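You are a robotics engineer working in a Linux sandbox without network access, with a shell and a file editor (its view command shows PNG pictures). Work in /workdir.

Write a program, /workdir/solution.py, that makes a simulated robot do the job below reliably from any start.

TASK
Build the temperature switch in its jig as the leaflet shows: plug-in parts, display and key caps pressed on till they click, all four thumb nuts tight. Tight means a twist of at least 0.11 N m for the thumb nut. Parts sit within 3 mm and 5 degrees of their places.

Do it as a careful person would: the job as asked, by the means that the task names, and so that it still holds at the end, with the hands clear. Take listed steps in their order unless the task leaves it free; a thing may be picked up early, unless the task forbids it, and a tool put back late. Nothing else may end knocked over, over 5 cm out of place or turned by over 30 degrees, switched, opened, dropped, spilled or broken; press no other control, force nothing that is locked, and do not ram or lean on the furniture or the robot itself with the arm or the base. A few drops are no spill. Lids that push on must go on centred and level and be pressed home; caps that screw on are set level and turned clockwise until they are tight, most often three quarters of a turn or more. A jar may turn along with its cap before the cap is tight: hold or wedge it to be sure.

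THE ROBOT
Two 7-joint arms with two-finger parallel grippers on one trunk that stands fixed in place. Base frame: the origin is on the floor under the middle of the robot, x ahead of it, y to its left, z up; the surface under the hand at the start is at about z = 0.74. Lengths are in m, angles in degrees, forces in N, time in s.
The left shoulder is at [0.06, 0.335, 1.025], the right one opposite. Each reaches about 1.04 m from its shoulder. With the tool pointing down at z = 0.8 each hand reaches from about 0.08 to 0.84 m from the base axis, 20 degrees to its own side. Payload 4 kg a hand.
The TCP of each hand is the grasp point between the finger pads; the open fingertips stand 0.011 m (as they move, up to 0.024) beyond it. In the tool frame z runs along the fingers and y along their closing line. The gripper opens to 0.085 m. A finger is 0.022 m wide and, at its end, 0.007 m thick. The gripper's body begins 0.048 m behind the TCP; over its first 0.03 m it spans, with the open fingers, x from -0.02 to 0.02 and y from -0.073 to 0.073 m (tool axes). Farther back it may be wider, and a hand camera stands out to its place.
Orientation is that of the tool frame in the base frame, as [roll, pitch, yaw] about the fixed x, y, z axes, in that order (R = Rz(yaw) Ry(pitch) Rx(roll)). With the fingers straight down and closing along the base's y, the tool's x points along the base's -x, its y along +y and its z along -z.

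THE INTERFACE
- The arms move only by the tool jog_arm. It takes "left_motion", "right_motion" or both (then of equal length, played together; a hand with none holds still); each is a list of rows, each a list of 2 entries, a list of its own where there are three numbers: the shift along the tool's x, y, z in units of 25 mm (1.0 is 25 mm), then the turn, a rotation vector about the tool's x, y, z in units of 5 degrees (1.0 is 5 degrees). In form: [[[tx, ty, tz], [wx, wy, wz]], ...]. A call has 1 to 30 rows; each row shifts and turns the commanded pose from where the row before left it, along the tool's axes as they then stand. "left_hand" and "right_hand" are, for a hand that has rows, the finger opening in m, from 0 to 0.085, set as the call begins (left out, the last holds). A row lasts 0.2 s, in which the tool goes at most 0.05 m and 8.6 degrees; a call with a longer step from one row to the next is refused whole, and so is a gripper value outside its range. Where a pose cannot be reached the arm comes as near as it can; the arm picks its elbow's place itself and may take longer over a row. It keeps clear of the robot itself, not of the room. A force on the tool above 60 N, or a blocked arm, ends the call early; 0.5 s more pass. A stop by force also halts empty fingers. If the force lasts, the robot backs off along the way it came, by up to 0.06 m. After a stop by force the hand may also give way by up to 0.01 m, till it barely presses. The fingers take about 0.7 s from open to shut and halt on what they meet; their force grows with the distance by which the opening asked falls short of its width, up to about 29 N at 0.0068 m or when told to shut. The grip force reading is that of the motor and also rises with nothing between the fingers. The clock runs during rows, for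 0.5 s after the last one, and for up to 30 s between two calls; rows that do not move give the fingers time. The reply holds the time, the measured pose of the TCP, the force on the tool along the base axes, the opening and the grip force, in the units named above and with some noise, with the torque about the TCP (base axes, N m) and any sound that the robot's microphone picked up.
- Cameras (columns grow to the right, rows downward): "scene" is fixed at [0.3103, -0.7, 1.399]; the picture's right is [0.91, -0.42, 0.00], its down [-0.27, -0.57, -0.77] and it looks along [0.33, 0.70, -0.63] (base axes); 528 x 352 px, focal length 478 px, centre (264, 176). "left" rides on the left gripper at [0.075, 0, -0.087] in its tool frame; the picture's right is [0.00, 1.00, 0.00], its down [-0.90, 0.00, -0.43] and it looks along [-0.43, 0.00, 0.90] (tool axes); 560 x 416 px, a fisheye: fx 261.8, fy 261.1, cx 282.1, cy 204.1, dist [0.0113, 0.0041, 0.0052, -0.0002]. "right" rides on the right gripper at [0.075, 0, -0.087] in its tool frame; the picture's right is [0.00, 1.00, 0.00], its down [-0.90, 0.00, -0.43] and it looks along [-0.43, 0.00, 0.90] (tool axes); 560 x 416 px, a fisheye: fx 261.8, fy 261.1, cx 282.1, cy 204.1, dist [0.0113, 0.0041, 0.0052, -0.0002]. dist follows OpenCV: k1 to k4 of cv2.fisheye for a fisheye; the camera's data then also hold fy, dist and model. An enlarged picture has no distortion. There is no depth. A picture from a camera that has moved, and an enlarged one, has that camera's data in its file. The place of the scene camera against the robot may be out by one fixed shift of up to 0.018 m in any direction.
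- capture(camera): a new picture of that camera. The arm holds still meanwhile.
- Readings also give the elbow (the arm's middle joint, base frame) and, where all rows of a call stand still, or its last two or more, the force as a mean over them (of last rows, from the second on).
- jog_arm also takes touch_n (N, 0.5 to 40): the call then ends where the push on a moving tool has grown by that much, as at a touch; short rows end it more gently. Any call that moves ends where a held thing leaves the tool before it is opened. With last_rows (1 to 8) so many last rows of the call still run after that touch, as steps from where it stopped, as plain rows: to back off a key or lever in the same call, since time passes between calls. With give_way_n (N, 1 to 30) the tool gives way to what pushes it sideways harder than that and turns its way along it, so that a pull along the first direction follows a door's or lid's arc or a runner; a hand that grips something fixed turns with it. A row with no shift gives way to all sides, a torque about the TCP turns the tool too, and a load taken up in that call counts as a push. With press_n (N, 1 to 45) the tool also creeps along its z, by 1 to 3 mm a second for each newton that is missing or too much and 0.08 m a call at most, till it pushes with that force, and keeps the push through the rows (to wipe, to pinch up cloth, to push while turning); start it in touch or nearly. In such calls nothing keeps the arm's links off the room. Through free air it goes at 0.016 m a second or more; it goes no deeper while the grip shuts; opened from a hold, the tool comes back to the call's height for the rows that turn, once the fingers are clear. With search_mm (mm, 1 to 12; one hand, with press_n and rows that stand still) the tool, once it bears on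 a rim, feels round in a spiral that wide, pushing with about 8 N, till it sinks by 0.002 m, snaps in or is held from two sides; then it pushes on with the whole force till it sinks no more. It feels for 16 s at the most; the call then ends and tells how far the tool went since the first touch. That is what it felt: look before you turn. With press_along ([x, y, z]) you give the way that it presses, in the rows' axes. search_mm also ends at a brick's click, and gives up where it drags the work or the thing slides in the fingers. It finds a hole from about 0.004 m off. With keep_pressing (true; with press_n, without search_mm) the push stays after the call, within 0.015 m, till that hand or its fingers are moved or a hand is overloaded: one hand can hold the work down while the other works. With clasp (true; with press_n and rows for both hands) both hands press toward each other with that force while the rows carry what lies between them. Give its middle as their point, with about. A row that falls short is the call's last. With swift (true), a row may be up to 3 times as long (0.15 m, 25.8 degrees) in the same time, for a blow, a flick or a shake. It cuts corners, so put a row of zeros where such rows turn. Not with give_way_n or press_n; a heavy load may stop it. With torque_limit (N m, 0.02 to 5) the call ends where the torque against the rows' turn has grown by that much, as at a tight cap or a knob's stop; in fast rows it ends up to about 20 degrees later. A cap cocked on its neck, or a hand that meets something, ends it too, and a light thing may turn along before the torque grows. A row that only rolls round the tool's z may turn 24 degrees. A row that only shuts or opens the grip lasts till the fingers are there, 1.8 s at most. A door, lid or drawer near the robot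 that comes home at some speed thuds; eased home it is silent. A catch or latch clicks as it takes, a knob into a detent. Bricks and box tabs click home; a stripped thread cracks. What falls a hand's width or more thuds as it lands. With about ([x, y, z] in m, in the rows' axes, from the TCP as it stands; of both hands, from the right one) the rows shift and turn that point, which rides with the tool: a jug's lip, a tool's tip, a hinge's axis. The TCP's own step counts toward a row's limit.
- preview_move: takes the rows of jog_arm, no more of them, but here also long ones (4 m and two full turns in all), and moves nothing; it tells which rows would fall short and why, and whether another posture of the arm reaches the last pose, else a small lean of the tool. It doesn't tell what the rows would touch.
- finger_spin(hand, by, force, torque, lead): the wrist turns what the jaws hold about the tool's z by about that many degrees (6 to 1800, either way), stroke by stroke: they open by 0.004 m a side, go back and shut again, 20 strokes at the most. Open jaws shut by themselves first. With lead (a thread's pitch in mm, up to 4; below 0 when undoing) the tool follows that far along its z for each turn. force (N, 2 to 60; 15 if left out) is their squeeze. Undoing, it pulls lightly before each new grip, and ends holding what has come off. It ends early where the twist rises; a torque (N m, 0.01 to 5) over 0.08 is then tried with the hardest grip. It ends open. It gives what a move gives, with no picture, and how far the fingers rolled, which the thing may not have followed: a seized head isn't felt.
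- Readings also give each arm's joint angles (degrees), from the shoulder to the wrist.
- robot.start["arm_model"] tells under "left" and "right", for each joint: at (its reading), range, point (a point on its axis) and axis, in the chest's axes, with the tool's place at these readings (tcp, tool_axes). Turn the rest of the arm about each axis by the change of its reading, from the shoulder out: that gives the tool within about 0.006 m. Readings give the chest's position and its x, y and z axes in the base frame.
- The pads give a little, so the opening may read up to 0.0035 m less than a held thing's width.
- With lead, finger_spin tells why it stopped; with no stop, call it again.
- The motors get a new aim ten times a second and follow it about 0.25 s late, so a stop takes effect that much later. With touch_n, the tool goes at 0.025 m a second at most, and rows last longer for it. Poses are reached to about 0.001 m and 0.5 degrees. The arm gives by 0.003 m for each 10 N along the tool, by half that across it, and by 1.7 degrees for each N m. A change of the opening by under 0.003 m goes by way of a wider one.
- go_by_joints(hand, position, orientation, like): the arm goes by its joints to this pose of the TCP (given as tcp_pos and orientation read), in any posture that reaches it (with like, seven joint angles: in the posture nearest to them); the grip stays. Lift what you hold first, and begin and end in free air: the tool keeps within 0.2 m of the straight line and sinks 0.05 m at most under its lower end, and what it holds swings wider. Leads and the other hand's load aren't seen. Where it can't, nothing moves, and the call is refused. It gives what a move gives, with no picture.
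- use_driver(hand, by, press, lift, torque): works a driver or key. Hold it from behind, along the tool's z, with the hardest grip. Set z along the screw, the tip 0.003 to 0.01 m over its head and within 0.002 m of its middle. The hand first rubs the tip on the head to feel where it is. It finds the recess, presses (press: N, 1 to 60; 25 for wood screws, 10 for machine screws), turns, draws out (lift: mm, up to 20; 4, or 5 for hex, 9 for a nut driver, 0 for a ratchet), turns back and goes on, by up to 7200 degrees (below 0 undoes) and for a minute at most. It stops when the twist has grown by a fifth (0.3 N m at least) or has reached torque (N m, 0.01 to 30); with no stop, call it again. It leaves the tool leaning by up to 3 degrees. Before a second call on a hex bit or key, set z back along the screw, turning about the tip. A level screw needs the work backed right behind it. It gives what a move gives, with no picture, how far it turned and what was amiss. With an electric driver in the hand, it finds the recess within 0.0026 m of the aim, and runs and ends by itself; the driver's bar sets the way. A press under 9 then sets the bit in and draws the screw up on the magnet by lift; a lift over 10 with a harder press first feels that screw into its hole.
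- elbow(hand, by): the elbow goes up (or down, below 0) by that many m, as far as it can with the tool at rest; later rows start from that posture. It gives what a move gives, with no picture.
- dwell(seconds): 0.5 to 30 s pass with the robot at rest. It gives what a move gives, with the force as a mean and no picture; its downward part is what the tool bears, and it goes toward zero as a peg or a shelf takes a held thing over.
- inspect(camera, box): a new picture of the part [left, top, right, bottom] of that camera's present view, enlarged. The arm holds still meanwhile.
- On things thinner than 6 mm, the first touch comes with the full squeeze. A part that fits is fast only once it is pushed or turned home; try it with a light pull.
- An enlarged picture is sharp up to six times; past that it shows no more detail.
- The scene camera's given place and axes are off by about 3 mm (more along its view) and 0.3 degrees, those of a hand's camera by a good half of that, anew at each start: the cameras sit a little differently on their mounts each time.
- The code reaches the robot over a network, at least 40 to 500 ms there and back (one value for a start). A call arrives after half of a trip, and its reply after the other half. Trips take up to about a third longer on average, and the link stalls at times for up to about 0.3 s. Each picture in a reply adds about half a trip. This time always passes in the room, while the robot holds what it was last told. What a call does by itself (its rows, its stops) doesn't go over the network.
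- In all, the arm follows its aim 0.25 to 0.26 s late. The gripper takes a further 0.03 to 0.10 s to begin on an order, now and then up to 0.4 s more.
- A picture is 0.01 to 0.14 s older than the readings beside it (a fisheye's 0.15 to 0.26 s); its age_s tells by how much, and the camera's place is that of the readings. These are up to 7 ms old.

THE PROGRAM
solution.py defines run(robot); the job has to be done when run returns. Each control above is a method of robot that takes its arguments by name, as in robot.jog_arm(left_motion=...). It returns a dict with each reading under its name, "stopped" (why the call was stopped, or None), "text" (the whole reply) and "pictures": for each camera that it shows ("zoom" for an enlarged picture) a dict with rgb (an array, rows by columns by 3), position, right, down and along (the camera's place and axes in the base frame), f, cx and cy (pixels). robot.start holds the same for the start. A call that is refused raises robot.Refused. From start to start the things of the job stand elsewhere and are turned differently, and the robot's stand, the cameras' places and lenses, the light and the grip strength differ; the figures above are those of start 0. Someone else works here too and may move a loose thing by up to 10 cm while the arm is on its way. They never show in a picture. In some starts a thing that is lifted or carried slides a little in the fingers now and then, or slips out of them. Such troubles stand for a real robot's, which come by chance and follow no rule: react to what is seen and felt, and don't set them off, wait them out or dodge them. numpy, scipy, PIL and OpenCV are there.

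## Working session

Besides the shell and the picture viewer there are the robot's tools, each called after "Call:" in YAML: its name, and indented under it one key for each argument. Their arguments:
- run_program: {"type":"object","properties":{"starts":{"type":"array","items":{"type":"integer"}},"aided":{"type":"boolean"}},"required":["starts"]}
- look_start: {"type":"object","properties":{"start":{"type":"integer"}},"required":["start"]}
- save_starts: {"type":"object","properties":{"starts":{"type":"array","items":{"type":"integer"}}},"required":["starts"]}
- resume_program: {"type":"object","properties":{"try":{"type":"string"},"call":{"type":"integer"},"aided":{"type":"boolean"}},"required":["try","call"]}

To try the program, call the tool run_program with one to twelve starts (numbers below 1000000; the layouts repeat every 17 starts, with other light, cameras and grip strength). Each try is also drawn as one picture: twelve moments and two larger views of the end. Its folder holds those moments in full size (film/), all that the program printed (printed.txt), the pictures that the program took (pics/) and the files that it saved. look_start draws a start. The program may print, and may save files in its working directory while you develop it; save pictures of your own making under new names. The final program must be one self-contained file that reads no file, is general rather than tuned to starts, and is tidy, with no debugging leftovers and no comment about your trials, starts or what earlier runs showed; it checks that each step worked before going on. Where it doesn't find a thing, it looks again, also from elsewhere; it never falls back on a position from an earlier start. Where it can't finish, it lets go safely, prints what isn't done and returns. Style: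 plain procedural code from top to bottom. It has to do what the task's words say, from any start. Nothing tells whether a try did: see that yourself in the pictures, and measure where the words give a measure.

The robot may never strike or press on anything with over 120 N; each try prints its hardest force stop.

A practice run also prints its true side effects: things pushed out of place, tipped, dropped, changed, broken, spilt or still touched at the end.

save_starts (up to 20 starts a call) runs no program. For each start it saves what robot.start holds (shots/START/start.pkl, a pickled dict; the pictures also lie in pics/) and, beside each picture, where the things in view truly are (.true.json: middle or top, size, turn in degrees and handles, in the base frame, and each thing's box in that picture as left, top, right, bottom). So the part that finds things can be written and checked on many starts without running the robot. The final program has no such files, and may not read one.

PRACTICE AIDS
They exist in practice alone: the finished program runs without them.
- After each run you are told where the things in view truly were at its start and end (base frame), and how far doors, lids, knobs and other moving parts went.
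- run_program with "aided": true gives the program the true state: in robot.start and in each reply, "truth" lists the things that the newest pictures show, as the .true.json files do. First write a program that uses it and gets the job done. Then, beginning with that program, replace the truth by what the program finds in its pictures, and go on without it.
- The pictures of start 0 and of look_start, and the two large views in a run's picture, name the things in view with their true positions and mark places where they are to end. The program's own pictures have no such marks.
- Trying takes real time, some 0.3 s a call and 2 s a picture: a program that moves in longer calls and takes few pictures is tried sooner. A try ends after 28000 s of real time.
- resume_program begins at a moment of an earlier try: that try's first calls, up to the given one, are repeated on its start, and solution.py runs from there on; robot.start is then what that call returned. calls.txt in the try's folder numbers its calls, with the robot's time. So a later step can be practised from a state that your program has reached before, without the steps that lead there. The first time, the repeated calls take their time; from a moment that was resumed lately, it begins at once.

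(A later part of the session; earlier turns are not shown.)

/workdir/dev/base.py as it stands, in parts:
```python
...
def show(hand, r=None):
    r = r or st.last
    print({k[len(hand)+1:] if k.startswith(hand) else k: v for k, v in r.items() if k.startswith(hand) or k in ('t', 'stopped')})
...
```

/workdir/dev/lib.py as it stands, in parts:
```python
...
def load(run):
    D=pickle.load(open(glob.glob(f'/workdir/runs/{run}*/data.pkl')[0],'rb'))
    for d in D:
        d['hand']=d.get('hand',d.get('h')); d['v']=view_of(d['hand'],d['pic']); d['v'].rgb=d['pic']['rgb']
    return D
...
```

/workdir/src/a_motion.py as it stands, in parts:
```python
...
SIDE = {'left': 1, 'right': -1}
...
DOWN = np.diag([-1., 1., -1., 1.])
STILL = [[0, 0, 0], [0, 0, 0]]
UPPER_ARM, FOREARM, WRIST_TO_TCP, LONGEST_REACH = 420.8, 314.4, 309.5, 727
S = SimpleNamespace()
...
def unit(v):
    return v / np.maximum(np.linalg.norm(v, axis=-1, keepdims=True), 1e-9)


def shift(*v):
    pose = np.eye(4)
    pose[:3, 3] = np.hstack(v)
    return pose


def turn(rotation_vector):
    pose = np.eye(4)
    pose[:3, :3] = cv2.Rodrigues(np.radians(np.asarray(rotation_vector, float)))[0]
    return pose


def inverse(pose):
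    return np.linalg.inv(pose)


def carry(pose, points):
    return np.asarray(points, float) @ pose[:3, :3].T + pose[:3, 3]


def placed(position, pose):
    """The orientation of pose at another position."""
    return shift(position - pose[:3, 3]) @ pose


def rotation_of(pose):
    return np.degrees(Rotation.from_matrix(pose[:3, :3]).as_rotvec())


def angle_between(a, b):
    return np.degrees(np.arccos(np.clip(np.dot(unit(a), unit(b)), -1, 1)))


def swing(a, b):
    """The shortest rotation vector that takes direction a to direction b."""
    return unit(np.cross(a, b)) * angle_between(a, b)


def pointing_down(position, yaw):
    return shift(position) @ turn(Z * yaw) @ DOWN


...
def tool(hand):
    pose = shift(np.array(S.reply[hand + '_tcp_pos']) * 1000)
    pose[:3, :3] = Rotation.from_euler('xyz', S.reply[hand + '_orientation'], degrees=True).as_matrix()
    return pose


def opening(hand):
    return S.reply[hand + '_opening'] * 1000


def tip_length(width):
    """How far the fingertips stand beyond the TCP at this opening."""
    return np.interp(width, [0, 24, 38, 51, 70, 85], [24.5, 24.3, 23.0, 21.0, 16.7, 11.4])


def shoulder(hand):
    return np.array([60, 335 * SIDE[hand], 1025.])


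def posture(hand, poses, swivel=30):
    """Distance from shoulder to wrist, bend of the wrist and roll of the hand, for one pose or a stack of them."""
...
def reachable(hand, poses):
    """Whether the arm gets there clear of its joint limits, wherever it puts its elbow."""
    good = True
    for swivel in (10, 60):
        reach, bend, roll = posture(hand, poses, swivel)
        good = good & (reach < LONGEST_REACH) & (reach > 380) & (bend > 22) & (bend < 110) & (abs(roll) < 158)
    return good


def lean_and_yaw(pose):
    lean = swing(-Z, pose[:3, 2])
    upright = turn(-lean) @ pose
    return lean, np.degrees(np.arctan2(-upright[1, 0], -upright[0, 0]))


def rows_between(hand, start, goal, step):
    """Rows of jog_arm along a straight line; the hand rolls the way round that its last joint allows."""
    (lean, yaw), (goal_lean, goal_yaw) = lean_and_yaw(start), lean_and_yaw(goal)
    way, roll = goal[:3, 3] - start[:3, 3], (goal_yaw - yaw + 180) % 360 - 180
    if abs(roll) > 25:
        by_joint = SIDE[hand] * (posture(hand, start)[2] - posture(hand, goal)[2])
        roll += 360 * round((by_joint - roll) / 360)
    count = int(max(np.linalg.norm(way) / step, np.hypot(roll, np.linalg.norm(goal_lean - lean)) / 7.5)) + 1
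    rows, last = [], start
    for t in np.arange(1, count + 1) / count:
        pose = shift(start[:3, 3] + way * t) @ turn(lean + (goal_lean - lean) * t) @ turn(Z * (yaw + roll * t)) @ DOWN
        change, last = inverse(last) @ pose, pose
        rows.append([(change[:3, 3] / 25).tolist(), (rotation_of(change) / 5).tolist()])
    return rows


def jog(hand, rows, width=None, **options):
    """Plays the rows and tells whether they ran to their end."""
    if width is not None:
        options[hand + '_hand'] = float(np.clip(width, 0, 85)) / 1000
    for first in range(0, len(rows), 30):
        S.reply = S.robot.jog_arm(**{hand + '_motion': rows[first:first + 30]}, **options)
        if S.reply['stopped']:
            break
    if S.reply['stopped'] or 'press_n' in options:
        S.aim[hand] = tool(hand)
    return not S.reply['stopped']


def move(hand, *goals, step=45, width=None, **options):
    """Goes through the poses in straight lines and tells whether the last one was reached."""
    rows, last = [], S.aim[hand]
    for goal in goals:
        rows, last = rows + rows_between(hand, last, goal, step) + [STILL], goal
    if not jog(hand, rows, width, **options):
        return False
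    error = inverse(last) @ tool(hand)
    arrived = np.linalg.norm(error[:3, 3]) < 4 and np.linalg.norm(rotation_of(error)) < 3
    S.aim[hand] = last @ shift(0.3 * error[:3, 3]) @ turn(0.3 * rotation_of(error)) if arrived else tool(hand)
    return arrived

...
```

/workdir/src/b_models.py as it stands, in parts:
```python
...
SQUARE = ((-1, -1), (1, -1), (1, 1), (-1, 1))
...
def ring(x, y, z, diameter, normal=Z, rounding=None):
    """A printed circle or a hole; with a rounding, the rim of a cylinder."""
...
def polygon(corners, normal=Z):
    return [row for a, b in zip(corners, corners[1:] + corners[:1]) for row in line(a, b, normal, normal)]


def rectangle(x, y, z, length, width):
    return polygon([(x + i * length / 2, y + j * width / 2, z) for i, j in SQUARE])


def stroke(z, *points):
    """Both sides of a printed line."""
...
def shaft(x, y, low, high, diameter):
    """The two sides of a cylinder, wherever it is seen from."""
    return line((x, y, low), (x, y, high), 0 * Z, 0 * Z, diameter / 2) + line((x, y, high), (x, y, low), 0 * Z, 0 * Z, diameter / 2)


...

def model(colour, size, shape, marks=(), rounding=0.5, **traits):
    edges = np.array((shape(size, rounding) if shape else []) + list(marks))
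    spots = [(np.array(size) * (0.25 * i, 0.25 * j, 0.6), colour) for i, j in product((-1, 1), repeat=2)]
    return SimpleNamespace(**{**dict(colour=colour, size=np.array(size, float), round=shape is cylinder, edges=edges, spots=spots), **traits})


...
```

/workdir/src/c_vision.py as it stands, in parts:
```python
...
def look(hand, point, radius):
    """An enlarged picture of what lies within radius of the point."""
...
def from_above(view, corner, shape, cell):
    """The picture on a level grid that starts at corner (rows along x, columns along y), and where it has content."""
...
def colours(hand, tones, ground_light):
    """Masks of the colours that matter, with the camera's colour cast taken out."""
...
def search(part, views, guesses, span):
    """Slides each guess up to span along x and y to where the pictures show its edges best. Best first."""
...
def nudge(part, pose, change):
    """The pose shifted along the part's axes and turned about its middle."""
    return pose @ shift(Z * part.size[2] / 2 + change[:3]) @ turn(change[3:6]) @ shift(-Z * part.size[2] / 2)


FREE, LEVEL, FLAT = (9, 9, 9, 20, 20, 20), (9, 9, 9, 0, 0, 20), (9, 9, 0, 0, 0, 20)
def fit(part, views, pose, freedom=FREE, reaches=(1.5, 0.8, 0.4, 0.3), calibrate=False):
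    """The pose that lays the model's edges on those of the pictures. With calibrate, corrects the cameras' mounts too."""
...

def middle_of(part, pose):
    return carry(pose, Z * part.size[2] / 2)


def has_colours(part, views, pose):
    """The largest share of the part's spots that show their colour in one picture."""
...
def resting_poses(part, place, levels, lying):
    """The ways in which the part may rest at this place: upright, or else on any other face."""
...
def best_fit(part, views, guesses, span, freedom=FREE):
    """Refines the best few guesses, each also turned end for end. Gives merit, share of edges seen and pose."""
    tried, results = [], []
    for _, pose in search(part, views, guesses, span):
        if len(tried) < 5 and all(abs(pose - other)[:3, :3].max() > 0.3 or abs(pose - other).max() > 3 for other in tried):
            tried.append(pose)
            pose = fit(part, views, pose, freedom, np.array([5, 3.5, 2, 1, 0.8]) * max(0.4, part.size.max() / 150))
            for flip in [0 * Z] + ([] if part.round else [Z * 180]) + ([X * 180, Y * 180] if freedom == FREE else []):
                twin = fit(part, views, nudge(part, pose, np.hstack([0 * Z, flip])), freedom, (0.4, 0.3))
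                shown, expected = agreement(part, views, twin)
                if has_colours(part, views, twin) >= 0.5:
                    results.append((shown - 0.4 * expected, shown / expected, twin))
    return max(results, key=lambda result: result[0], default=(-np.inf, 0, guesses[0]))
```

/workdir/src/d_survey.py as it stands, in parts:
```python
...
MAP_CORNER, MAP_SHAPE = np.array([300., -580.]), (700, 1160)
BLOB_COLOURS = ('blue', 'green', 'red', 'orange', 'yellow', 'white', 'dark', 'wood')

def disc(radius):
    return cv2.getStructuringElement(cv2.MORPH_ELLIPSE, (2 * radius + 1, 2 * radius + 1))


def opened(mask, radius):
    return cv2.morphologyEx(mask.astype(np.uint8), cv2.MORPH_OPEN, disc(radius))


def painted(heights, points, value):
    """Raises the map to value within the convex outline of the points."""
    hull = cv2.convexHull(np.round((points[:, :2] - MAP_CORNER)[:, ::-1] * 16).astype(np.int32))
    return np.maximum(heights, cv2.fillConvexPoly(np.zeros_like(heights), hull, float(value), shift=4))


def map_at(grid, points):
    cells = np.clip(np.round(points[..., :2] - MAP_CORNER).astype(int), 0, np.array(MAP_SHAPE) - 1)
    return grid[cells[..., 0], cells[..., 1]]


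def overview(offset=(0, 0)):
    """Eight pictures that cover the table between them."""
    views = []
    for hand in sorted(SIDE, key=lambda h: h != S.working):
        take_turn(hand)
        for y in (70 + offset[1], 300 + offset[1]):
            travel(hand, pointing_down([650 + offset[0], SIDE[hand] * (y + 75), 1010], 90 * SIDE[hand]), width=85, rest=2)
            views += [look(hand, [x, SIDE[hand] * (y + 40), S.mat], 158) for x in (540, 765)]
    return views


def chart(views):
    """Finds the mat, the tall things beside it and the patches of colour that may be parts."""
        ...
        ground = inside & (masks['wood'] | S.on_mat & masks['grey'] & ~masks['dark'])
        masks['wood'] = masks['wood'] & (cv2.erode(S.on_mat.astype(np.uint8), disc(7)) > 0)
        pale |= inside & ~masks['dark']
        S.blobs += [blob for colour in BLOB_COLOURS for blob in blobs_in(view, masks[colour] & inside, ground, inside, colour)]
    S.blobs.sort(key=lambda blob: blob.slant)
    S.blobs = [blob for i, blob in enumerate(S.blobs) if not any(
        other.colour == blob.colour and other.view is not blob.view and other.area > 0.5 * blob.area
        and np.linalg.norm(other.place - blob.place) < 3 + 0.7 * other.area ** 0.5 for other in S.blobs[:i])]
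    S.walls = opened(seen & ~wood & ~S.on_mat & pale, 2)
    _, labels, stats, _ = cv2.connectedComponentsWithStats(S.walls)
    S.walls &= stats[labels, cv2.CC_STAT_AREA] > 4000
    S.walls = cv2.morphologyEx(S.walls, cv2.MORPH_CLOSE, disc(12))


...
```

View /tmp/a.png

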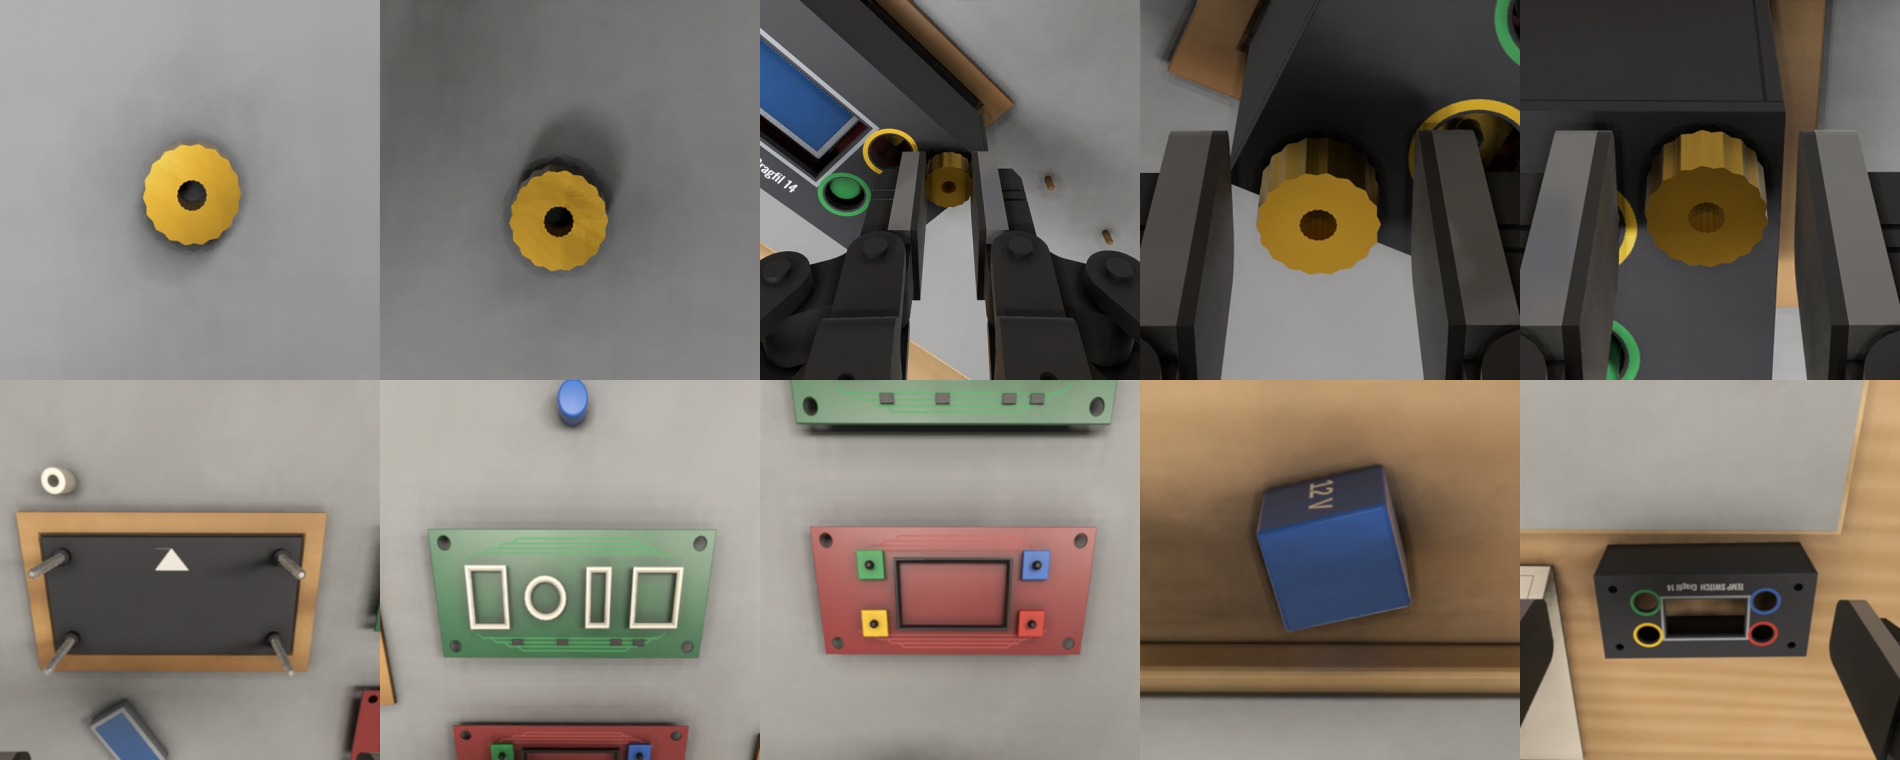

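```bash
cd /workdir && python3 - <<'EOF'
s=open('src/a_motion.py').read()
a=s.index("def rows_between"); 
s=s[:a]+'''def rows_between(hand, start, goal, step):
    """Rows of jog_arm along a straight line, easing in and out; the hand rolls the way round that its last joint allows."""
    (lean, yaw), (goal_lean, goal_yaw) = lean_and_yaw(start), lean_and_yaw(goal)
    way, roll = goal[:3, 3] - start[:3, 3], (goal_yaw - yaw + 180) % 360 - 180
    if abs(roll) > 25:
        by_joint = SIDE[hand] * (posture(hand, start)[2] - posture(hand, goal)[2])
        roll += 360 * round((by_joint - roll) / 360)
    size = max(np.linalg.norm(way) / step, (abs(roll) + np.linalg.norm(goal_lean - lean)) / 8.3)
    if size < 1e-4:
        return []
    count = int(size) + 3 if size > 0.1 else 1
    pace = np.minimum(np.minimum(np.arange(count) + 1, count - np.arange(count)), 3)
    rows, last = [], start
    for t in np.cumsum(pace) / pace.sum():
        pose = shift(start[:3, 3] + way * t) @ turn(lean + (goal_lean - lean) * t) @ turn(Z * (yaw + roll * t)) @ DOWN
        change, last = inverse(last) @ pose, pose
        rows.append([(change[:3, 3] / 25).tolist(), (rotation_of(change) / 5).tolist()])
    return rows


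def jog(hand, rows, width=None, **options):
    """Plays the rows and tells whether they ran to their end."""
    if width is not None:
        options[hand + '_hand'] = float(np.clip(width, 0, 85)) / 1000
    for first in range(0, len(rows), 30):
        S.reply = S.robot.jog_arm(**{hand + '_motion': rows[first:first + 30]}, **options)
        S.clicked |= any(sound in str(S.reply.get('heard')) for sound in ('snap', 'click'))
        if S.reply['stopped']:
            break
    if S.reply['stopped'] or 'press_n' in options:
        S.aim[hand] = tool(hand)
    return not S.reply['stopped']


def move(hand, *goals, step=45, rest=1, width=None, **options):
    """Goes through the poses in straight lines and tells whether the last one was reached."""
    rows, last = [], S.aim[hand]
    for goal in goals:
        rows, last = rows + rows_between(hand, last, goal, step), goal
    if not jog(hand, rows + [STILL] * rest, width, **options):
        return False
    error = inverse(last) @ tool(hand)
    arrived = np.linalg.norm(error[:3, 3]) < 6 and np.linalg.norm(rotation_of(error)) < 3
    S.aim[hand] = last @ shift(0.3 * error[:3, 3]) @ turn(0.3 * rotation_of(error)) if arrived else tool(hand)
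    return arrived


def settle(hand, goal, within):
    """Corrects the sideways error that the joints' friction leaves."""
    for _ in range(6):
        error = (inverse(goal) @ tool(hand))[:2, 3]
        if np.linalg.norm(error) < within or not move(hand, goal @ shift(-0.3 * error, 0), rest=2):
            return


def above(pose, hang=25):
    """Backed off along the fingers till a load that hangs that far under the TCP clears the studs."""
    return pose @ shift(Z * max(0, S.mat + 66 + hang - pose[2, 3]) / pose[2, 2])


def hang_of(pose):
    if S.held is None:
        return 25
    return max(25, pose[2, 3] - carry(pose @ S.held.pose, corners_of(S.held.part))[:, 2].min())


def drawn_in(hand, pose):
    """Drawn toward the robot till it is within reach and the hand can turn there, clear of leaflet and bins."""
    for _ in range(40):
        if posture(hand, pose)[0] < LONGEST_REACH and (map_at(S.wall_distance, pose[:3, 3]) > 85 or pose[2, 3] > S.mat + 200):
            break
        pose = shift(5 * unit(np.array([500, 100 * SIDE[hand]]) - pose[:2, 3]), 0) @ pose
    return pose


def travel(hand, goal, **options):
    """Up, across and down to the goal."""
    start, end = (above(pose, hang_of(pose)) for pose in (S.aim[hand], goal))
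    return move(hand, start, drawn_in(hand, start), drawn_in(hand, end), end, goal, **options)


def park(hand):
    start = above(S.aim[hand])
    rest = pointing_down([430, 400 * SIDE[hand], 1020], 90 * SIDE[hand])
    return move(hand, start, placed(np.maximum(drawn_in(hand, start)[:3, 3], [0, -1000, S.mat + 160]), start), rest)


def take_turn(hand):
    """Only one hand at a time is over the table."""
    if S.working not in (hand, None):
        park(S.working)
    S.working = hand
'''
s=s.replace("(reach > 380)","(reach > 420)")
open('src/a_motion.py','w').write(s)

s=open('src/b_models.py').read()
a=s.index("def model(")
s=s[:a]+'''def model(colour, area, size, shape, marks=(), rounding=0.5, **traits):
    """area: of its patch of colour from above. tips: height of the fingertips over its foot when it is fitted.
    spots: points and their colours. either_way: may be fitted turned end for end. reversible: also upside down."""
    usual = dict(colour=colour, area=area, size=np.array(size, float), round=shape is cylinder, large=size[0] > 100,
                 edges=np.array((shape(size, rounding) if shape else []) + list(marks)),
                 spots=[(np.array(size) * (0.25 * i, 0.25 * j, 0.6), colour) for i, j in SQUARE],
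                 either_way=shape is cylinder, reversible=False)
    return SimpleNamespace(**{**usual, **traits})


def corners_of(part):
    return np.array(list(product((-0.5, 0.5), (-0.5, 0.5), (0, 1)))) * part.size


def middle_of(part, pose):
    return carry(pose, Z * part.size[2] / 2)


def at_each(places, make):
    return [row for x, y in places for row in make(x, y)]


STUDS = [(52, 20.5), (-52, -20.5), (-52, 20.5), (52, -20.5)]
STUD_TOP = 45.9
KEYS = {'green': (34, -11.5), 'yellow': (34, 11.5), 'blue': (-34, -11.5), 'red': (-34, 11.5)}
BOARD = (rectangle(0, 0, 1.6, 115.5, 50.75) + rectangle(0, 0, 0, 115.5, 50.75, -Z)
         + at_each(STUDS, lambda x, y: ring(x, y, 1.6, 5.4) + ring(x, y, 0, 5.4, -Z)))

MODELS = {
    'jig': model('dark', 7500, (144.4, 79.5, STUD_TOP), None,
                 rectangle(0, 0, -2, 144.4, 79.5) + polygon([(-8.2, -14, 0), (0, -24.2, 0), (8.2, -14, 0)])
                 + at_each(STUDS, lambda x, y: shaft(x, y, 8, 44, 4) + ring(x, y, STUD_TOP, 1.9)),
                 spots=[((0, -18, 0), 'white'), ((0, 18, 0), 'dark'), ((0, 35, -2), 'wood')]),
    'studs': model(None, 0, (108, 45, STUD_TOP), None, at_each(STUDS, lambda x, y: shaft(x, y, 32, 44, 4) + ring(x, y, STUD_TOP, 1.9))),
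    'power board': model('green', 6300, (115.5, 50.75, 1.6), None,
                         BOARD + rectangle(-35, 0, 6.7, 20.06, 23.55) + rectangle(-11, 0, 6.7, 10.14, 23.55)
                         + ring(11, 0, 6.7, 17.07) + rectangle(35, 0, 6.7, 16.6, 24.55),
                         spots=[((30 * i, 19 * j, 1.6), 'green') for i, j in SQUARE], tips=-2.5),
    'display board': model('red', 6300, (115.5, 50.75, 1.6), None,
                           BOARD + rectangle(0, 0, 5.8, 48.5, 28.5)
                           + at_each(KEYS.values(), lambda x, y: rectangle(x, y, 4.9, 10.75, 10.75)),
                           spots=[((x + 3.8 * i, y + 3.8 * j, 4.9), colour) for colour, (x, y) in KEYS.items() for i, j in SQUARE],
                           tips=-2.5),
    'cover': model('dark', 10500, (123.6, 58.7, 41), block,
                   rectangle(0, 0, 41, 51.2, 31.3) + at_each(STUDS, lambda x, y: ring(x, y, 41, 5.1))
                   + at_each(KEYS.values(), lambda x, y: ring(x, y, 41, 17.66) + ring(x, y, 41, 14.3)),
                   spots=[((x + 5.65 * i, y + 5.65 * j, 41), colour) for colour, (x, y) in KEYS.items() for i, j in SQUARE],
                   tips=24),
    'connector': model('green', 390, (12, 20, 16), block,
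                       at_each([(0, 5), (0, -5)], lambda x, y: ring(x, y, 16.3, 3.9)
                               + polygon([(6.1, y + i * 1.8, 10.1 + j * 2) for i, j in SQUARE], X)), tips=7),
    'buzzer': model('dark', 190, (12, 12, 15), cylinder, ring(0, 0, 15, 2.4), tips=7),
    'fuse': model('orange', 160, (5.8, 19, 18), block, rectangle(0, 5.95, 18, 1.6, 3) + rectangle(0, -5.95, 18, 1.6, 3),
                  tips=7.5, either_way=True),
    'relay': model('blue', 400, (15.5, 19, 16.5), block,
                   stroke(16.5, (-3.65, 1.6), (-3.65, -1.3)) + stroke(16.5, (-4.9, -1.65), (0.45, -1.65))
                   + stroke(16.5, (-1.7, -1.2), (-0.05, 0.6), (-0.8, 1.4)) + stroke(16.5, (2.45, 1.55), (3.7, -1.7), (5.05, 1.55)),
                   tips=7),
    'pillar': model('white', 90, (10, 10, 22), cylinder, ring(0, 0, 22, 4.7) + ring(0, 0, 0, 4.7, -Z),
                    spots=[((0, 0, 11), 'pale')], tips=12, reversible=True),
    'display': model('blue', 800, (44, 24, 11.5), block, rectangle(0, 0, 11.5, 39, 19.2), tips=5.7, either_way=True),
    'nut': model('yellow', 205, (15, 15, 12), cylinder, ring(0, 0, 12, 4.6) + ring(0, 0, 0, 4.6, -Z), 0.1, tips=6.5, reversible=True),
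    **{colour + ' cap': model(colour, 145, (10.8, 10.8, 12), cylinder, ring(0, 0, 0, 4, -Z), 1, tips=3) for colour in KEYS},
}


def seat(name, host, x, y, z, entry, closing=0):
    """A part's place on its host. entry: how far over that place it first meets the host. closing: turn of the grip."""
    return SimpleNamespace(name=name, host=host, offset=shift(x, y, z) @ turn(Z * closing), entry=entry, clicks=host != 'studs')


LEAFLET = [
    seat('power board', 'studs', 0, 0, 5.4, STUD_TOP - 5.4),
    *[seat(name, 'power board', x, 0, 1.6, 5.1) for name, x in (('connector', 35), ('buzzer', 11), ('fuse', -11), ('relay', -35))],
    *[seat('pillar', 'studs', x, y, 7, STUD_TOP - 7, 45 * np.sign(x * y)) for x, y in STUDS],
    seat('display board', 'studs', 0, 0, 29, STUD_TOP - 29),
    *[seat(colour + ' cap', 'display board', x, y, 5.4, 4) for colour, (x, y) in KEYS.items()],
    seat('display', 'display board', 0, 0, 1.6, 4.2),
    seat('cover', 'studs', 0, 0, 0, STUD_TOP),
    *[seat('nut', 'studs', x, y, 41, STUD_TOP - 41, 45 * np.sign(x * y)) for x, y in STUDS],
]
'''
s=s.replace('''def rectangle(x, y, z, length, width):
    return polygon([(x + i * length / 2, y + j * width / 2, z) for i, j in SQUARE])''','''def rectangle(x, y, z, length, width, normal=Z):
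    return polygon([(x + i * length / 2, y + j * width / 2, z) for i, j in SQUARE], normal)''')
open('src/b_models.py','w').write(s)

s=open('src/c_vision.py').read()
s=s.replace('''

def middle_of(part, pose):
    return carry(pose, Z * part.size[2] / 2)
''','')
s=s.replace("([X * 180, Y * 180] if freedom == FREE else [])","([X * 180, Y * 180] if freedom == FREE and not part.large else [])")
open('src/c_vision.py','w').write(s)

s=open('src/d_survey.py').read()
s=s.replace('''    S.walls = opened(seen & ~wood & ~S.on_mat & pale, 2)
    _, labels, stats, _ = cv2.connectedComponentsWithStats(S.walls)
    S.walls &= stats[labels, cv2.CC_STAT_AREA] > 4000
    S.walls = cv2.morphologyEx(S.walls, cv2.MORPH_CLOSE, disc(12))
''','''    walls = opened(seen & ~wood & ~S.on_mat & pale, 6)
    _, labels, stats, _ = cv2.connectedComponentsWithStats(walls)
    walls = cv2.morphologyEx(walls & (stats[labels, cv2.CC_STAT_AREA] > 4000), cv2.MORPH_CLOSE, disc(20))
    S.wall_distance = cv2.distanceTransform(1 - walls, cv2.DIST_L2, 5) - cv2.distanceTransform(walls, cv2.DIST_L2, 5)
    S.chart_is_new = True
''')
s=s.replace("width=85, rest=2)","width=85, rest=3)")
s+='''

def covers(part, pose, point, margin):
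    """Whether the point lies within the part's outline, as seen from above."""
    hull = cv2.convexHull(carry(pose, corners_of(part))[:, :2].astype(np.float32))
    return cv2.pointPolygonTest(hull, (float(point[0]), float(point[1])), True) > -margin


def forget(part, pose):
    """Strikes the patches that belong to this part from the chart."""
    S.blobs = [blob for blob in S.blobs if not (covers(part, pose, blob.place, 5) and blob.area < 4 * part.area)]


def remember(part, pose):
    points = carry(pose, corners_of(part))
    S.blobs.append(SimpleNamespace(colour=part.colour, place=middle_of(part, pose), points=points, area=part.area, ruled_out=set()))


def ground_heights():
    return np.where(S.on_mat, S.mat, S.mat - MAT_THICKNESS).astype(np.float32)


def obstacle_heights():
    """The height of whatever stands on each square mm."""
    heights = ground_heights() + 3.5 * np.clip(-S.wall_distance, 0, 80)
    for blob in S.blobs:
        if not covers(MODELS['jig'], S.jig, blob.place, 0):
            tall = 8 if blob.colour == 'wood' else 50 if blob.colour == 'dark' and blob.area > 2000 else 21
            heights = painted(heights, blob.points, S.mat + tall)
    heights = painted(heights, carry(S.jig, corners_of(MODELS['jig'])), S.jig[2, 3])
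    for points in S.left_behind:
        heights = painted(heights, points, points[:, 2].max())
    for x, y in STUDS:
        heights = painted(heights, carry(S.hosts['studs'], [(x + 2 * i, y + 2 * j, 0) for i, j in SQUARE]), S.jig[2, 3] + STUD_TOP)
    for part, pose in S.built:
        points = carry(pose, corners_of(part))
        heights = painted(heights, points, points[:, 2].max())
    return heights
'''
s=s.replace("BLOB_COLOURS =","MAT_THICKNESS, BASE_OVER_MAT = 10.6, 6.0\nBLOB_COLOURS =")
open('src/d_survey.py','w').write(s)
EOF
cat > src/e_find.py <<'EOF'


# ---------------------------------------------------------------- finding the parts

FIRST_LOOKS, OTHER_LOOKS = ((-10, -70), (85, 35)), ((-45, 80), (95, -85))


def nearer_hand(place):
    return min(SIDE, key=lambda hand: np.linalg.norm(place - shoulder(hand)) - 50 * (hand == S.working))


def close_views(hand, place, radius, wishes=FIRST_LOOKS):
    """Close pictures of a place from different sides. A wish tells how far the place lies ahead of the camera and beside it."""
    take_turn(hand)
    side, views, last = SIDE[hand], [], np.array([1e3, 1e3])
    offsets = np.array(list(product(range(-60, 200, 10), range(-130, 200, 10))))
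    poses = np.array([pointing_down([place[0] - beside, place[1] + side * (75 - ahead), S.mat + 112], 90 * side) for ahead, beside in offsets])
    barred = ~reachable(hand, poses) | (map_at(S.wall_distance, poses[:, :3, 3]) < 86)
    for wish in wishes:
        cost = (np.linalg.norm(offsets - wish, axis=1) + 2 * np.maximum(0, offsets[:, 0] - 100)
                + 3 * np.maximum(0, 110 - np.linalg.norm(offsets - last, axis=1)) + 1e3 * barred)
        last = offsets[np.argmin(cost)]
        travel(hand, poses[np.argmin(cost)], width=85, rest=4)
        views.append(look(hand, place, radius))
    return views


def tilt_of(pose):
    return angle_between(Z, pose[:3, 2])


def levelled(part, views, pose):
    """A part that stands nearly upright on a known level stands exactly so."""
    if part.reversible and tilt_of(pose) > 90:
        pose = nudge(part, pose, np.array([0, 0, 0, 180, 0, 0]))
    if tilt_of(pose) > (2 if part.large else 6):
        return pose
    pose = fit(part, views, placed(pose[:3, 3], turn(swing(pose[:3, 2], Z)) @ pose), LEVEL, (0.8, 0.4, 0.3))
    for level in (S.mat, S.mat - MAT_THICKNESS):
        if abs(pose[2, 3] - level) < 2:
            pose = fit(part, views, shift(Z * (level - pose[2, 3])) @ pose, FLAT, (0.8, 0.4, 0.3))
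    return pose


def identify(names, views, place, levels):
    """The part and pose that explain the pictures best, with the share of its edges that they show."""
    results = []
    for name in names:
        part = MODELS[name]
        for lying in (False,) if part.large else (False, True):
            raised = [level + 9.4 for level in levels] if 'board' in name else []
            merit, share, pose = best_fit(part, views, resting_poses(part, place, list(levels) + raised, lying), 30 if part.large else 14)
            results.append((merit + 4 * (tilt_of(pose) < 10), share, name, pose))
    return max(results, key=lambda result: result[0])[1:]


def examine(name, place, levels=None):
    """Looks closely at a place. Gives what lies there (name, pose and pictures), or None."""
    part, hand = MODELS[name], nearer_hand(place)
    if levels is None:
        near = place + (35 if part.large else 18) * np.array([X, -X, Y, -Y])
        levels = np.unique(map_at(ground_heights(), near))
        levels = np.linspace(levels[0], levels[-1], 2 * len(levels) - 1)
    radius = part.size.max() / 2 + 22
    rivals = [other for other, rival in MODELS.items() if rival.colour == part.colour and rival.large == part.large]
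    views = close_views(hand, place, radius)
    share, found, pose = identify(rivals, views, place, levels)
    if share > 0.3 and (share < 0.55 or found == name and 30 < tilt_of(pose) < 150):
        views += close_views(hand, place, radius, OTHER_LOOKS)
        share, found, pose = identify(rivals, views, place, levels)
    if share < 0.47:
        return None
    return SimpleNamespace(name=found, pose=levelled(MODELS[found], views, pose), views=views)


def candidates(name, near, any_colour):
    part = MODELS[name]
    blobs = [blob for blob in S.blobs if name not in blob.ruled_out and abs(np.log(blob.area / part.area)) < (0.7 if part.large else 1.4)
             and (blob.colour == part.colour or any_colour and blob.colour != 'wood')
             and (S.jig is None or not covers(MODELS['jig'], S.jig, blob.place, -4))]
    return sorted(blobs, key=lambda blob: max(abs(np.log(blob.area / part.area)), 0.15) + (blob.colour != part.colour)
                  + np.linalg.norm(blob.place - near) / 3000)


def change_on_assembly():
    """The place on the assembly that looks most changed since it was last checked, if any does."""
    corner, level = S.jig[:3, 3] - [85, 85, 0], Z * (max([pose[2, 3] for _, pose in S.built] + [S.jig[2, 3]]) - S.jig[2, 3] + 6)
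    changes = []
    for before, now in zip(S.assembly_views, close_views(S.assembly_views[0].hand, S.jig[:3, 3] + 20 * Z, 80)):
        (old, old_inside), (new, new_inside) = (from_above(view, corner + level, (170, 170), 1) for view in (before, now))
        change = new - old - np.median(new - old, axis=(0, 1))
        changes.append(cv2.GaussianBlur(np.minimum(np.linalg.norm(change, axis=2), 0.5) * old_inside * new_inside, (0, 0), 4))
    change = np.sqrt(changes[0] * changes[1])
    return corner + level + [*np.unravel_index(np.argmax(change), change.shape), 0] if change.max() > 0.1 else None


def find(name, near, hint=None):
    """Where a loose part of this kind lies. Tries the hint, then the chart, then charts the table again from other places."""
    for again, offset in enumerate(((0, 0), (0, 0), (-50, 60), (40, -50))):
        if again:
            chart(overview(offset))
        if hint is not None and not again:
            on_assembly = covers(MODELS['jig'], S.jig, hint, 0)
            thing = examine(name, hint, np.arange(hint[2] - 18, hint[2] + 3, 4) if on_assembly else None)
            if thing and thing.name == name and not is_built(thing):
                return thing
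            continue
        for blob in candidates(name, near, again == 3)[:8]:
            thing = examine(name, blob.place)
            if thing and thing.name == name and not is_built(thing):
                return thing
            blob.ruled_out.add(name)
            if not thing and not S.chart_is_new:
                break
        place = change_on_assembly() if again and S.assembly_views else None
        if place is not None:
            thing = examine(name, place, np.arange(S.mat, place[2] + 20, 4))
            if thing and thing.name == name and not is_built(thing):
                return thing
    return None


def is_built(thing):
    part = MODELS[thing.name]
    return any(other is part and np.linalg.norm(middle_of(part, pose) - middle_of(part, thing.pose)) < 6 for other, pose in S.built)


def set_up():
    """Charts the table, finds the jig and uses it to correct the places of both hands' cameras."""
    table = overview()
    chart(table)
    jig = find('jig', np.array([600, 0, S.mat]))
    if jig is None:
        return False
    views, place = list(jig.views), jig.pose[:3, 3] + 15 * Z
    for hand in sorted(SIDE, key=lambda h: h != S.working):
        side = SIDE[hand]
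        if hand != views[0].hand:
            views += close_views(hand, place, 85)
        for yaw, lean, seen_at in ((140, 12, (40, -40 * side, 105)), (180, -27, (70, 0, 130)), (255, 0, (65, 0, 100))):
            pose = shift(place) @ turn(X * lean * side) @ pointing_down(0 * Z, yaw * side) @ shift(-np.array(seen_at))
            travel(hand, drawn_in(hand, pose), rest=4)
            views.append(look(hand, place, 85))
    upright = placed(jig.pose[:3, 3], turn(swing(jig.pose[:3, 2], Z)) @ jig.pose)
    S.jig = S.hosts['studs'] = fit(MODELS['jig'], views, upright, LEVEL, (5, 4, 3, 2, 1.2, 0.8, 0.5, 0.4, 0.3), calibrate=True)
    S.mat = S.jig[2, 3] - BASE_OVER_MAT
    chart(table)
    S.assembly_views = close_views(S.working, S.jig[:3, 3] + 20 * Z, 80)
    return True
EOF
cat > src/f_grasp.py <<'EOF'


# ---------------------------------------------------------------- choosing grasps

def hand_points(width):
    """Points on the fingers, the gripper's body and the camera, in the tool frame."""
    points = []
    for depth in (0, 5, 11, 18, 26, 35, 47, 60):
        thick, half = np.interp(depth, [0, 18, 35, 60], [7, 8.5, 16, 32]), np.interp(depth, [35, 47], [11, 20])
        points += [(x, side * (width / 2 + y), tip_length(width) - depth)
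                   for x, y, side in product(np.linspace(-half, half, 8), (0, thick / 2, thick), (1, -1))]
    points += [(45 * np.cos(a), 50 * np.sin(a), z) for a, z in product(np.arange(16) * np.pi / 8, (-80, -130, -190))]
    points += product((50, 75, 102), (-22, 0, 22), (-68, -95, -125))
    points += product((-45, -62), (-25, 0, 25), (-75, -125))
    return np.array(points + list(product((-20, 20), (-30, -10, 10, 30), (-48,))))


def obstacle_maps():
    """Heights that the hand must stay over, and wider ones that it should."""
    heights = obstacle_heights()
    return heights + 0.5, cv2.dilate(heights, disc(3)), np.maximum(cv2.dilate(heights, disc(8)), (S.wall_distance < 15) * (S.mat + 130))


def crowding(poses, width, maps):
    points = np.einsum('nij,pj->npi', poses[:, :3, :3], hand_points(width)) + poses[:, None, :3, 3]
    return sum(weight * np.clip(map_at(heights, points) - points[..., 2], 0, 1).sum(1) for weight, heights in zip((5, 0.4, 0.06), maps))


def strain(hand, poses, hang=35):
    """How near the arm comes to its limits at these poses and over them."""
    high = np.array([above(pose, hang) for pose in poses])
    reach, _, roll = posture(hand, high)
    return (1e3 * ~(reachable(hand, poses) & reachable(hand, high))
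            + np.maximum(0, reach - 695) / 6 + abs(roll) / 100 + np.maximum(0, abs(roll) - 120) / 8)


def upright_grip(part):
    """The two poses that a part may have in the tool frame when it is fitted."""
    held = DOWN @ shift(-Z * (part.tips + tip_length(part.size[1])))
    return [held, held @ turn(Z * 180)]


def fitting_strain(hand, part, place):
    """The strain of fitting the part at its place, for each of its two upright grips."""
    return strain(hand, np.array([place @ inverse(held) for held in upright_grip(part)]), part.tips + tip_length(part.size[1]) - 3)


def direct_grasps(part, pose, place, maps):
    """Grasps from straight above from which the same hand can fit the part."""
    if tilt_of(pose) > 3:
        return []
    spins = np.arange(0, 360, 15) if part.round else (0, 180) if part.either_way else (0,)
    options = [(pose @ turn(Z * spin), k, held) for spin in spins for k, held in enumerate(upright_grip(part))]
    poses = np.array([spun @ inverse(held) for spun, _, held in options])
    gap = part.size[1] + 8
    crowded, grasps = crowding(poses, gap, maps), []
    for hand in SIDE:
        at_place = fitting_strain(hand, part, place)
        costs = crowded + strain(hand, poses, part.tips + tip_length(part.size[1]) - 3) + 3 * (hand != S.working)
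        grasps += [SimpleNamespace(cost=cost + at_place[k], hand=hand, pose=spun, held=held, width=part.size[1], gap=gap, rest=None)
                   for cost, (spun, k, held) in zip(costs, options)]
    return grasps


def grip_frames(part, pose):
    """Frames in the part with Y along a line that the fingers can close on and Z as nearly up as its faces allow."""
    up = pose[2, :3]
    if part.round and abs(up[2]) < 0.7:
        closings, up = [unit(np.cross(up, Z)) * sign for sign in (1, -1)], unit(up * [1, 1, 0])
    else:
        up = np.eye(3)[np.argmax(abs(up))] * np.sign(up[np.argmax(abs(up))])
        closings = [turn(Z * spin)[:3, 1] for spin in range(0, 360, 15)] if part.round else [*np.eye(3), *-np.eye(3)]
    frames = []
    for closing in closings:
        if abs(closing @ up) < 0.1 and extent(part, closing) < 70:
            frames.append(np.eye(4))
            frames[-1][:3, :3] = np.column_stack([np.cross(closing, up), closing, up])
    return frames


def extent(part, direction):
    if part.round:
        return part.size[0] * np.hypot(*direction[:2]) + part.size[2] * abs(direction[2])
    return abs(direction) @ part.size


def fetching_grasps(part, pose, maps):
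    """Leaning grasps that bring a part nearer, stand it up or take it out of a tight spot, to be set down again."""
    options, middle = [], Z * part.size[2] / 2
    for frame in grip_frames(part, pose):
        length, width, height = (extent(part, axis) for axis in frame[:3, :3].T)
        along, up = np.arange(0.5 - length / 2, length / 2), np.arange(0.5 - height / 2, height / 2)
        contact = np.array(list(product(along, [0], up))) if not part.round else carry(inverse(frame), np.outer(
            np.arange(0.5, part.size[2]), Z) - middle)
        in_base = pose @ shift(middle) @ frame
        floor = in_base[2, 3] - extent(part, pose[2, :3]) / 2
        rolls = (0, -8, 8, -14, 14, -20, 20, -25, 25) if height > 30 else (0,)
        pitches = (0, -8, 8, -16, 16) + (() if part.large else (-24, 24, -32, 32, -40, 40, -45, 45, -50, 50))
        for pitch, roll, aside in product(pitches, rolls, (0,) if part.large else (0, -3, 3, -6, 6, -9, 9, -12, 12)):
            gap = min(85, width + 9 + 0.6 * abs(roll))
            tips = turn(Y * pitch) @ turn(X * roll) @ DOWN @ shift(X * aside)
            corners = np.array([(11 * i, (gap / 2 + 7) * j, 0) for i, j in SQUARE])
            spare = carry(in_base @ tips, corners)[:, 2].min() - (floor + 1.3 if height > 3 else floor - 2.5)
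            deepest = min(spare / -(in_base @ tips)[2, 2], 7 if height < 30 else 0)
            for depth in (deepest, deepest - 3):
                grip = tips @ shift(Z * depth)
                on_pad = carry(inverse(grip), contact)
                hold = np.sum((abs(on_pad[:, 0]) < 10.5) & (on_pad[:, 2] < -0.3)) ** (1 if part.round else 0.5)
                for tip_over in (0,) if part.large else (0, 90, -90):
                    rest = turn(Y * tip_over)
                    upright = (rest @ inverse(frame))[2, 2]
                    drop = max(0, 1 - carry(rest @ grip, corners * [1, 0, 0])[:, 2].min() - (length if tip_over else height) / 2)
                    if abs(pitch + tip_over) <= 50 and hold > 2.4 and (drop < 5 or height < 3):
                        cost = (25 + 150 * (1 - (abs(upright) if part.reversible else upright)) + 3 * max(0, 7 - hold) + 2.5 * drop
                                + abs(pitch) / 8 + abs(roll) / 3 + abs(aside) / 4)
                        held = inverse(shift(middle) @ frame @ grip @ shift(-Z * tip_length(width)))
                        options.append(SimpleNamespace(cost=cost, pose=pose, held=held, width=width, gap=gap, rest=rest @ inverse(frame)))
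    grasps = []
    for gap, hand in product({option.gap for option in options}, SIDE):
        group = [option for option in options if option.gap == gap]
        poses = np.array([pose @ inverse(option.held) for option in group])
        costs = np.array([option.cost for option in group]) + strain(hand, poses) + 3 * (hand != S.working)
        best = np.argsort(costs)[:1500]
        for k, cost in zip(best, costs[best] + crowding(poses[best], gap, maps)):
            grasps.append(SimpleNamespace(**{**vars(group[k]), 'hand': hand, 'cost': cost}))
    return grasps


def choose_grasp(part, pose, place, failed):
    """The best grasp that is unlike those that have failed, or None."""
    forget(part, pose)
    maps = obstacle_maps()
    remember(part, pose)
    grasps = direct_grasps(part, pose, place, maps)
    if failed or min([grasp.cost for grasp in grasps], default=1e3) > 25:
        grasps += fetching_grasps(part, pose, maps)
    for grasp in grasps:
        reach = grasp.pose @ inverse(grasp.held)
        grasp.cost += 30 * sum(abs(reach - other)[:3, :3].max() < 0.2 and abs(reach - other).max() < 6 for other in failed)
    return min([grasp for grasp in grasps if grasp.cost < 1e3], key=lambda grasp: grasp.cost, default=None)


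def choose_spot(hand, rest, place):
    """A free spot and a turn at which to set the held part down so that it can be fitted from there."""
    part, maps = S.held.part, obstacle_maps()
    ground = ground_heights()
    flat = (cv2.dilate(maps[0], disc(2)) < ground + 1) & (cv2.erode(ground, disc(2)) == ground) & (S.wall_distance > 40)
    room = cv2.distanceTransform(flat.astype(np.uint8), cv2.DIST_L2, 5)
    spots = np.array(list(product(range(400, 760, 20), range(-340, 360, 20), [0])), float)
    spots[:, 2] = map_at(ground, spots)
    spots = spots[map_at(room, spots) > 20]
    lift = Z * extent(part, rest[2, :3]) / 2
    turned = [turn(Z * yaw) @ shift(lift) @ rest @ shift(-Z * part.size[2] / 2) for yaw in range(0, 360, 15)]
    poses = np.array([shift(spot) @ pose for spot in spots for pose in turned])
    grid = np.array(list(product(np.linspace(-0.5, 0.5, 7), (-0.5, 0, 0.5), (0.5,)))) * part.size
    free = map_at(room, np.einsum('nij,pj->npi', poses[:, :3, :3], grid) + poses[:, None, :3, 3]).min(1)
    costs = (np.maximum(0, 32 - free) + 1e3 * (free < 4) + 8 * (poses[:, 2, 3] < S.mat - 1 + turned[0][2, 3])
             + np.linalg.norm(poses[:, :2, 3] - place[:2, 3], axis=1) / 40)
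    if not part.round and rest[2, 2] > 0.9:
        costs += 4 * (1 - poses[:, :3, 0] @ place[:3, 0])
    fitters = [other for other in SIDE if fitting_strain(other, part, place).min() < 1e3]
    costs += np.min([np.maximum(0, np.linalg.norm(poses[:, :3, 3] - shoulder(other), axis=1) - 700) + 3 * (other != hand)
                     for other in fitters or SIDE], axis=0)
    tools = poses @ inverse(S.held.pose)
    costs += strain(hand, tools)
    best = np.argsort(costs)[:1500]
    points = hand_points(S.held.width + 8)
    rise = max(0, 0.8 - (carry(tools[0], points)[:, 2].min() - spots[0, 2]))
    tools = shift(Z * rise) @ tools[best]
    return tools[np.argmin(costs[best] + crowding(tools, S.held.width + 8, maps))], rise
EOF
cat > src/g_work.py <<'EOF'


# ---------------------------------------------------------------- handling the parts

def let_go(hand, by=6):
    """Opens the fingers a little and backs off."""
    jog(hand, [STILL] * 2, opening(hand) + by)
    S.held, start = None, S.aim[hand]
    move(hand, start @ shift(-Z * 12), above(start @ shift(-Z * 12)), step=20, rest=0)


def holding(hand):
    return S.held is not None and opening(hand) > S.held.width - 4


def pick_up(thing, grasp):
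    """Checks from just over the part that it is still there, then grips it. Tells whether it is held."""
    part, hand = MODELS[thing.name], grasp.hand
    take_turn(hand)
    goal = grasp.pose @ inverse(grasp.held)
    standoff = shift(-Z * (24 if part.size[2] < 30 else 34))
    if not travel(hand, goal @ standoff, width=grasp.gap, rest=3):
        return False
    view = look(hand, middle_of(part, grasp.pose), part.size.max() / 2 + 12)
    pose = fit(part, thing.views + [view], grasp.pose, (1, 1, 0.3, 0, 0, 0 if part.round else 2), (0.8, 0.4, 0.3))
    shown, expected = agreement(part, [view], fit(part, [view], pose, (0.3, 0.3, 0, 0, 0, 0.5), (0.8, 0.4)))
    if shown < 0.35 * expected:
        return False
    goal = pose @ inverse(grasp.held)
    move(hand, goal, step=5, touch_n=4)
    if (inverse(tool(hand)) @ goal)[2, 3] > (2.5 if grasp.rest is None else 4):
        return False
    settle(hand, goal, 0.9)
    relative = inverse(tool(hand)) @ pose
    jog(hand, [STILL] * 3, 0)
    if not -3.6 < opening(hand) - grasp.width < 1.5 + (grasp.gap - grasp.width - 9):
        let_go(hand, 8)
        return False
    centred = shift(Y * -middle_of(part, relative)[1]) @ placed(relative[:3, 3], grasp.held)
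    S.held = SimpleNamespace(part=part, pose=centred, width=grasp.width)
    forget(part, pose)
    if part.size[2] < 3 and pose[2, 3] > S.mat + 3:
        S.left_behind.append(carry(pose, corners_of(part) * [1, 1, 0]))
    S.chart_is_new = False
    return move(hand, shift(Z * 6) @ S.aim[hand], step=6, rest=0) and holding(hand)


def measure_in_hand(hand):
    """Updates the held part's pose in the hand from a picture. Tells whether the picture shows it."""
    part, now = S.held.part, tool(hand)
    pose = now @ S.held.pose
    views = [look(hand, middle_of(part, pose), part.size.max() / 2 + 12)]
    firm = (1, 0.2, 1, 1, 1, 0.5) if part.large else (1, 0.1, 0.1, 0, 0.3, 0)
    found = fit(part, views, pose, firm, (1.2, 0.8, 0.4, 0.3))
    shown, expected = agreement(part, views, found)
    if shown < 0.5 * expected or np.linalg.norm(middle_of(part, found) - middle_of(part, pose)) > 0.9:
        rolls = (0, -12, 12, -24, 24) if part.size[2] > 30 else (0,)
        guesses = [nudge(part, pose, np.array([0, 0, -sunk, roll, pitch, 0]))
                   for sunk, roll, pitch in product((-2, 0, 2, 4, 7), rolls, (0, -4, 4, -9, 9, -15, 15, -25, 25))]
        loose = (9, 2, 9, 20, 20, 2) if part.large else (9, 0.3, 3, 0, 20, 0)
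        tried = [fit(part, views, guess, loose) for _, guess in search(part, views, guesses, 9)[:6]]
        found = max(tried, key=lambda option: np.dot(agreement(part, views, option), (1, -0.4)))
        shown, expected = agreement(part, views, found)
    if shown > 0.4 * expected:
        S.held.pose = inverse(now) @ found
    return shown > 0.4 * expected


def set_down(hand, rest, place):
    """Sets the held part down on a free spot, resting as asked. Gives where it now is."""
    part = S.held.part
    if part.large and travel(hand, drawn_in(hand, above(S.aim[hand], hang_of(S.aim[hand]))), rest=3):
        measure_in_hand(hand)
    goal, rise = choose_spot(hand, rest, place)
    if holding(hand) and travel(hand, shift(Z * 10) @ goal) and holding(hand):
        move(hand, shift(-Z * (0 if rise else 6)) @ goal, step=1.5, touch_n=2)
    pose = tool(hand) @ S.held.pose
    remember(part, pose)
    let_go(hand, 8)
    return middle_of(part, pose)


def insert(hand, step, place):
    """Lowers the held part into its place and presses it home. Tells whether it went in."""
    part = S.held.part
    is_nut = step.name == 'nut'
    home = step.entry - 0.8 if is_nut else 1.0

    def height():
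        return (tool(hand) @ S.held.pose)[2, 3] - place[2, 3]

    def goal(lift):
        return shift(Z * lift) @ place @ inverse(S.held.pose)

    if not travel(hand, goal(step.entry + 10), rest=3):
        return False
    for _ in range(3):
        if not holding(hand) or not measure_in_hand(hand):
            return False
        tips = carry(inverse(S.held.pose), [(x, 0, tip_length(S.held.width)) for x in (-11, 11)])
        if tips[:, 2].min() < part.tips - 1.2 or not reachable(hand, goal(step.entry)):
            return False
        move(hand, goal(step.entry + 2), step=4, rest=2)
        settle(hand, goal(step.entry + 2), 0.3)
        S.clicked = False
        move(hand, goal(-2), step=2 if step.entry < 10 else 3.5, touch_n=4)
        if holding(hand) and not S.clicked and (step.clicks or height() > home):
            jog(hand, [STILL] * 4, press_n=18 if step.clicks else 9, search_mm=2.5)
        if not holding(hand) or S.clicked and step.clicks or height() < home:
            return True
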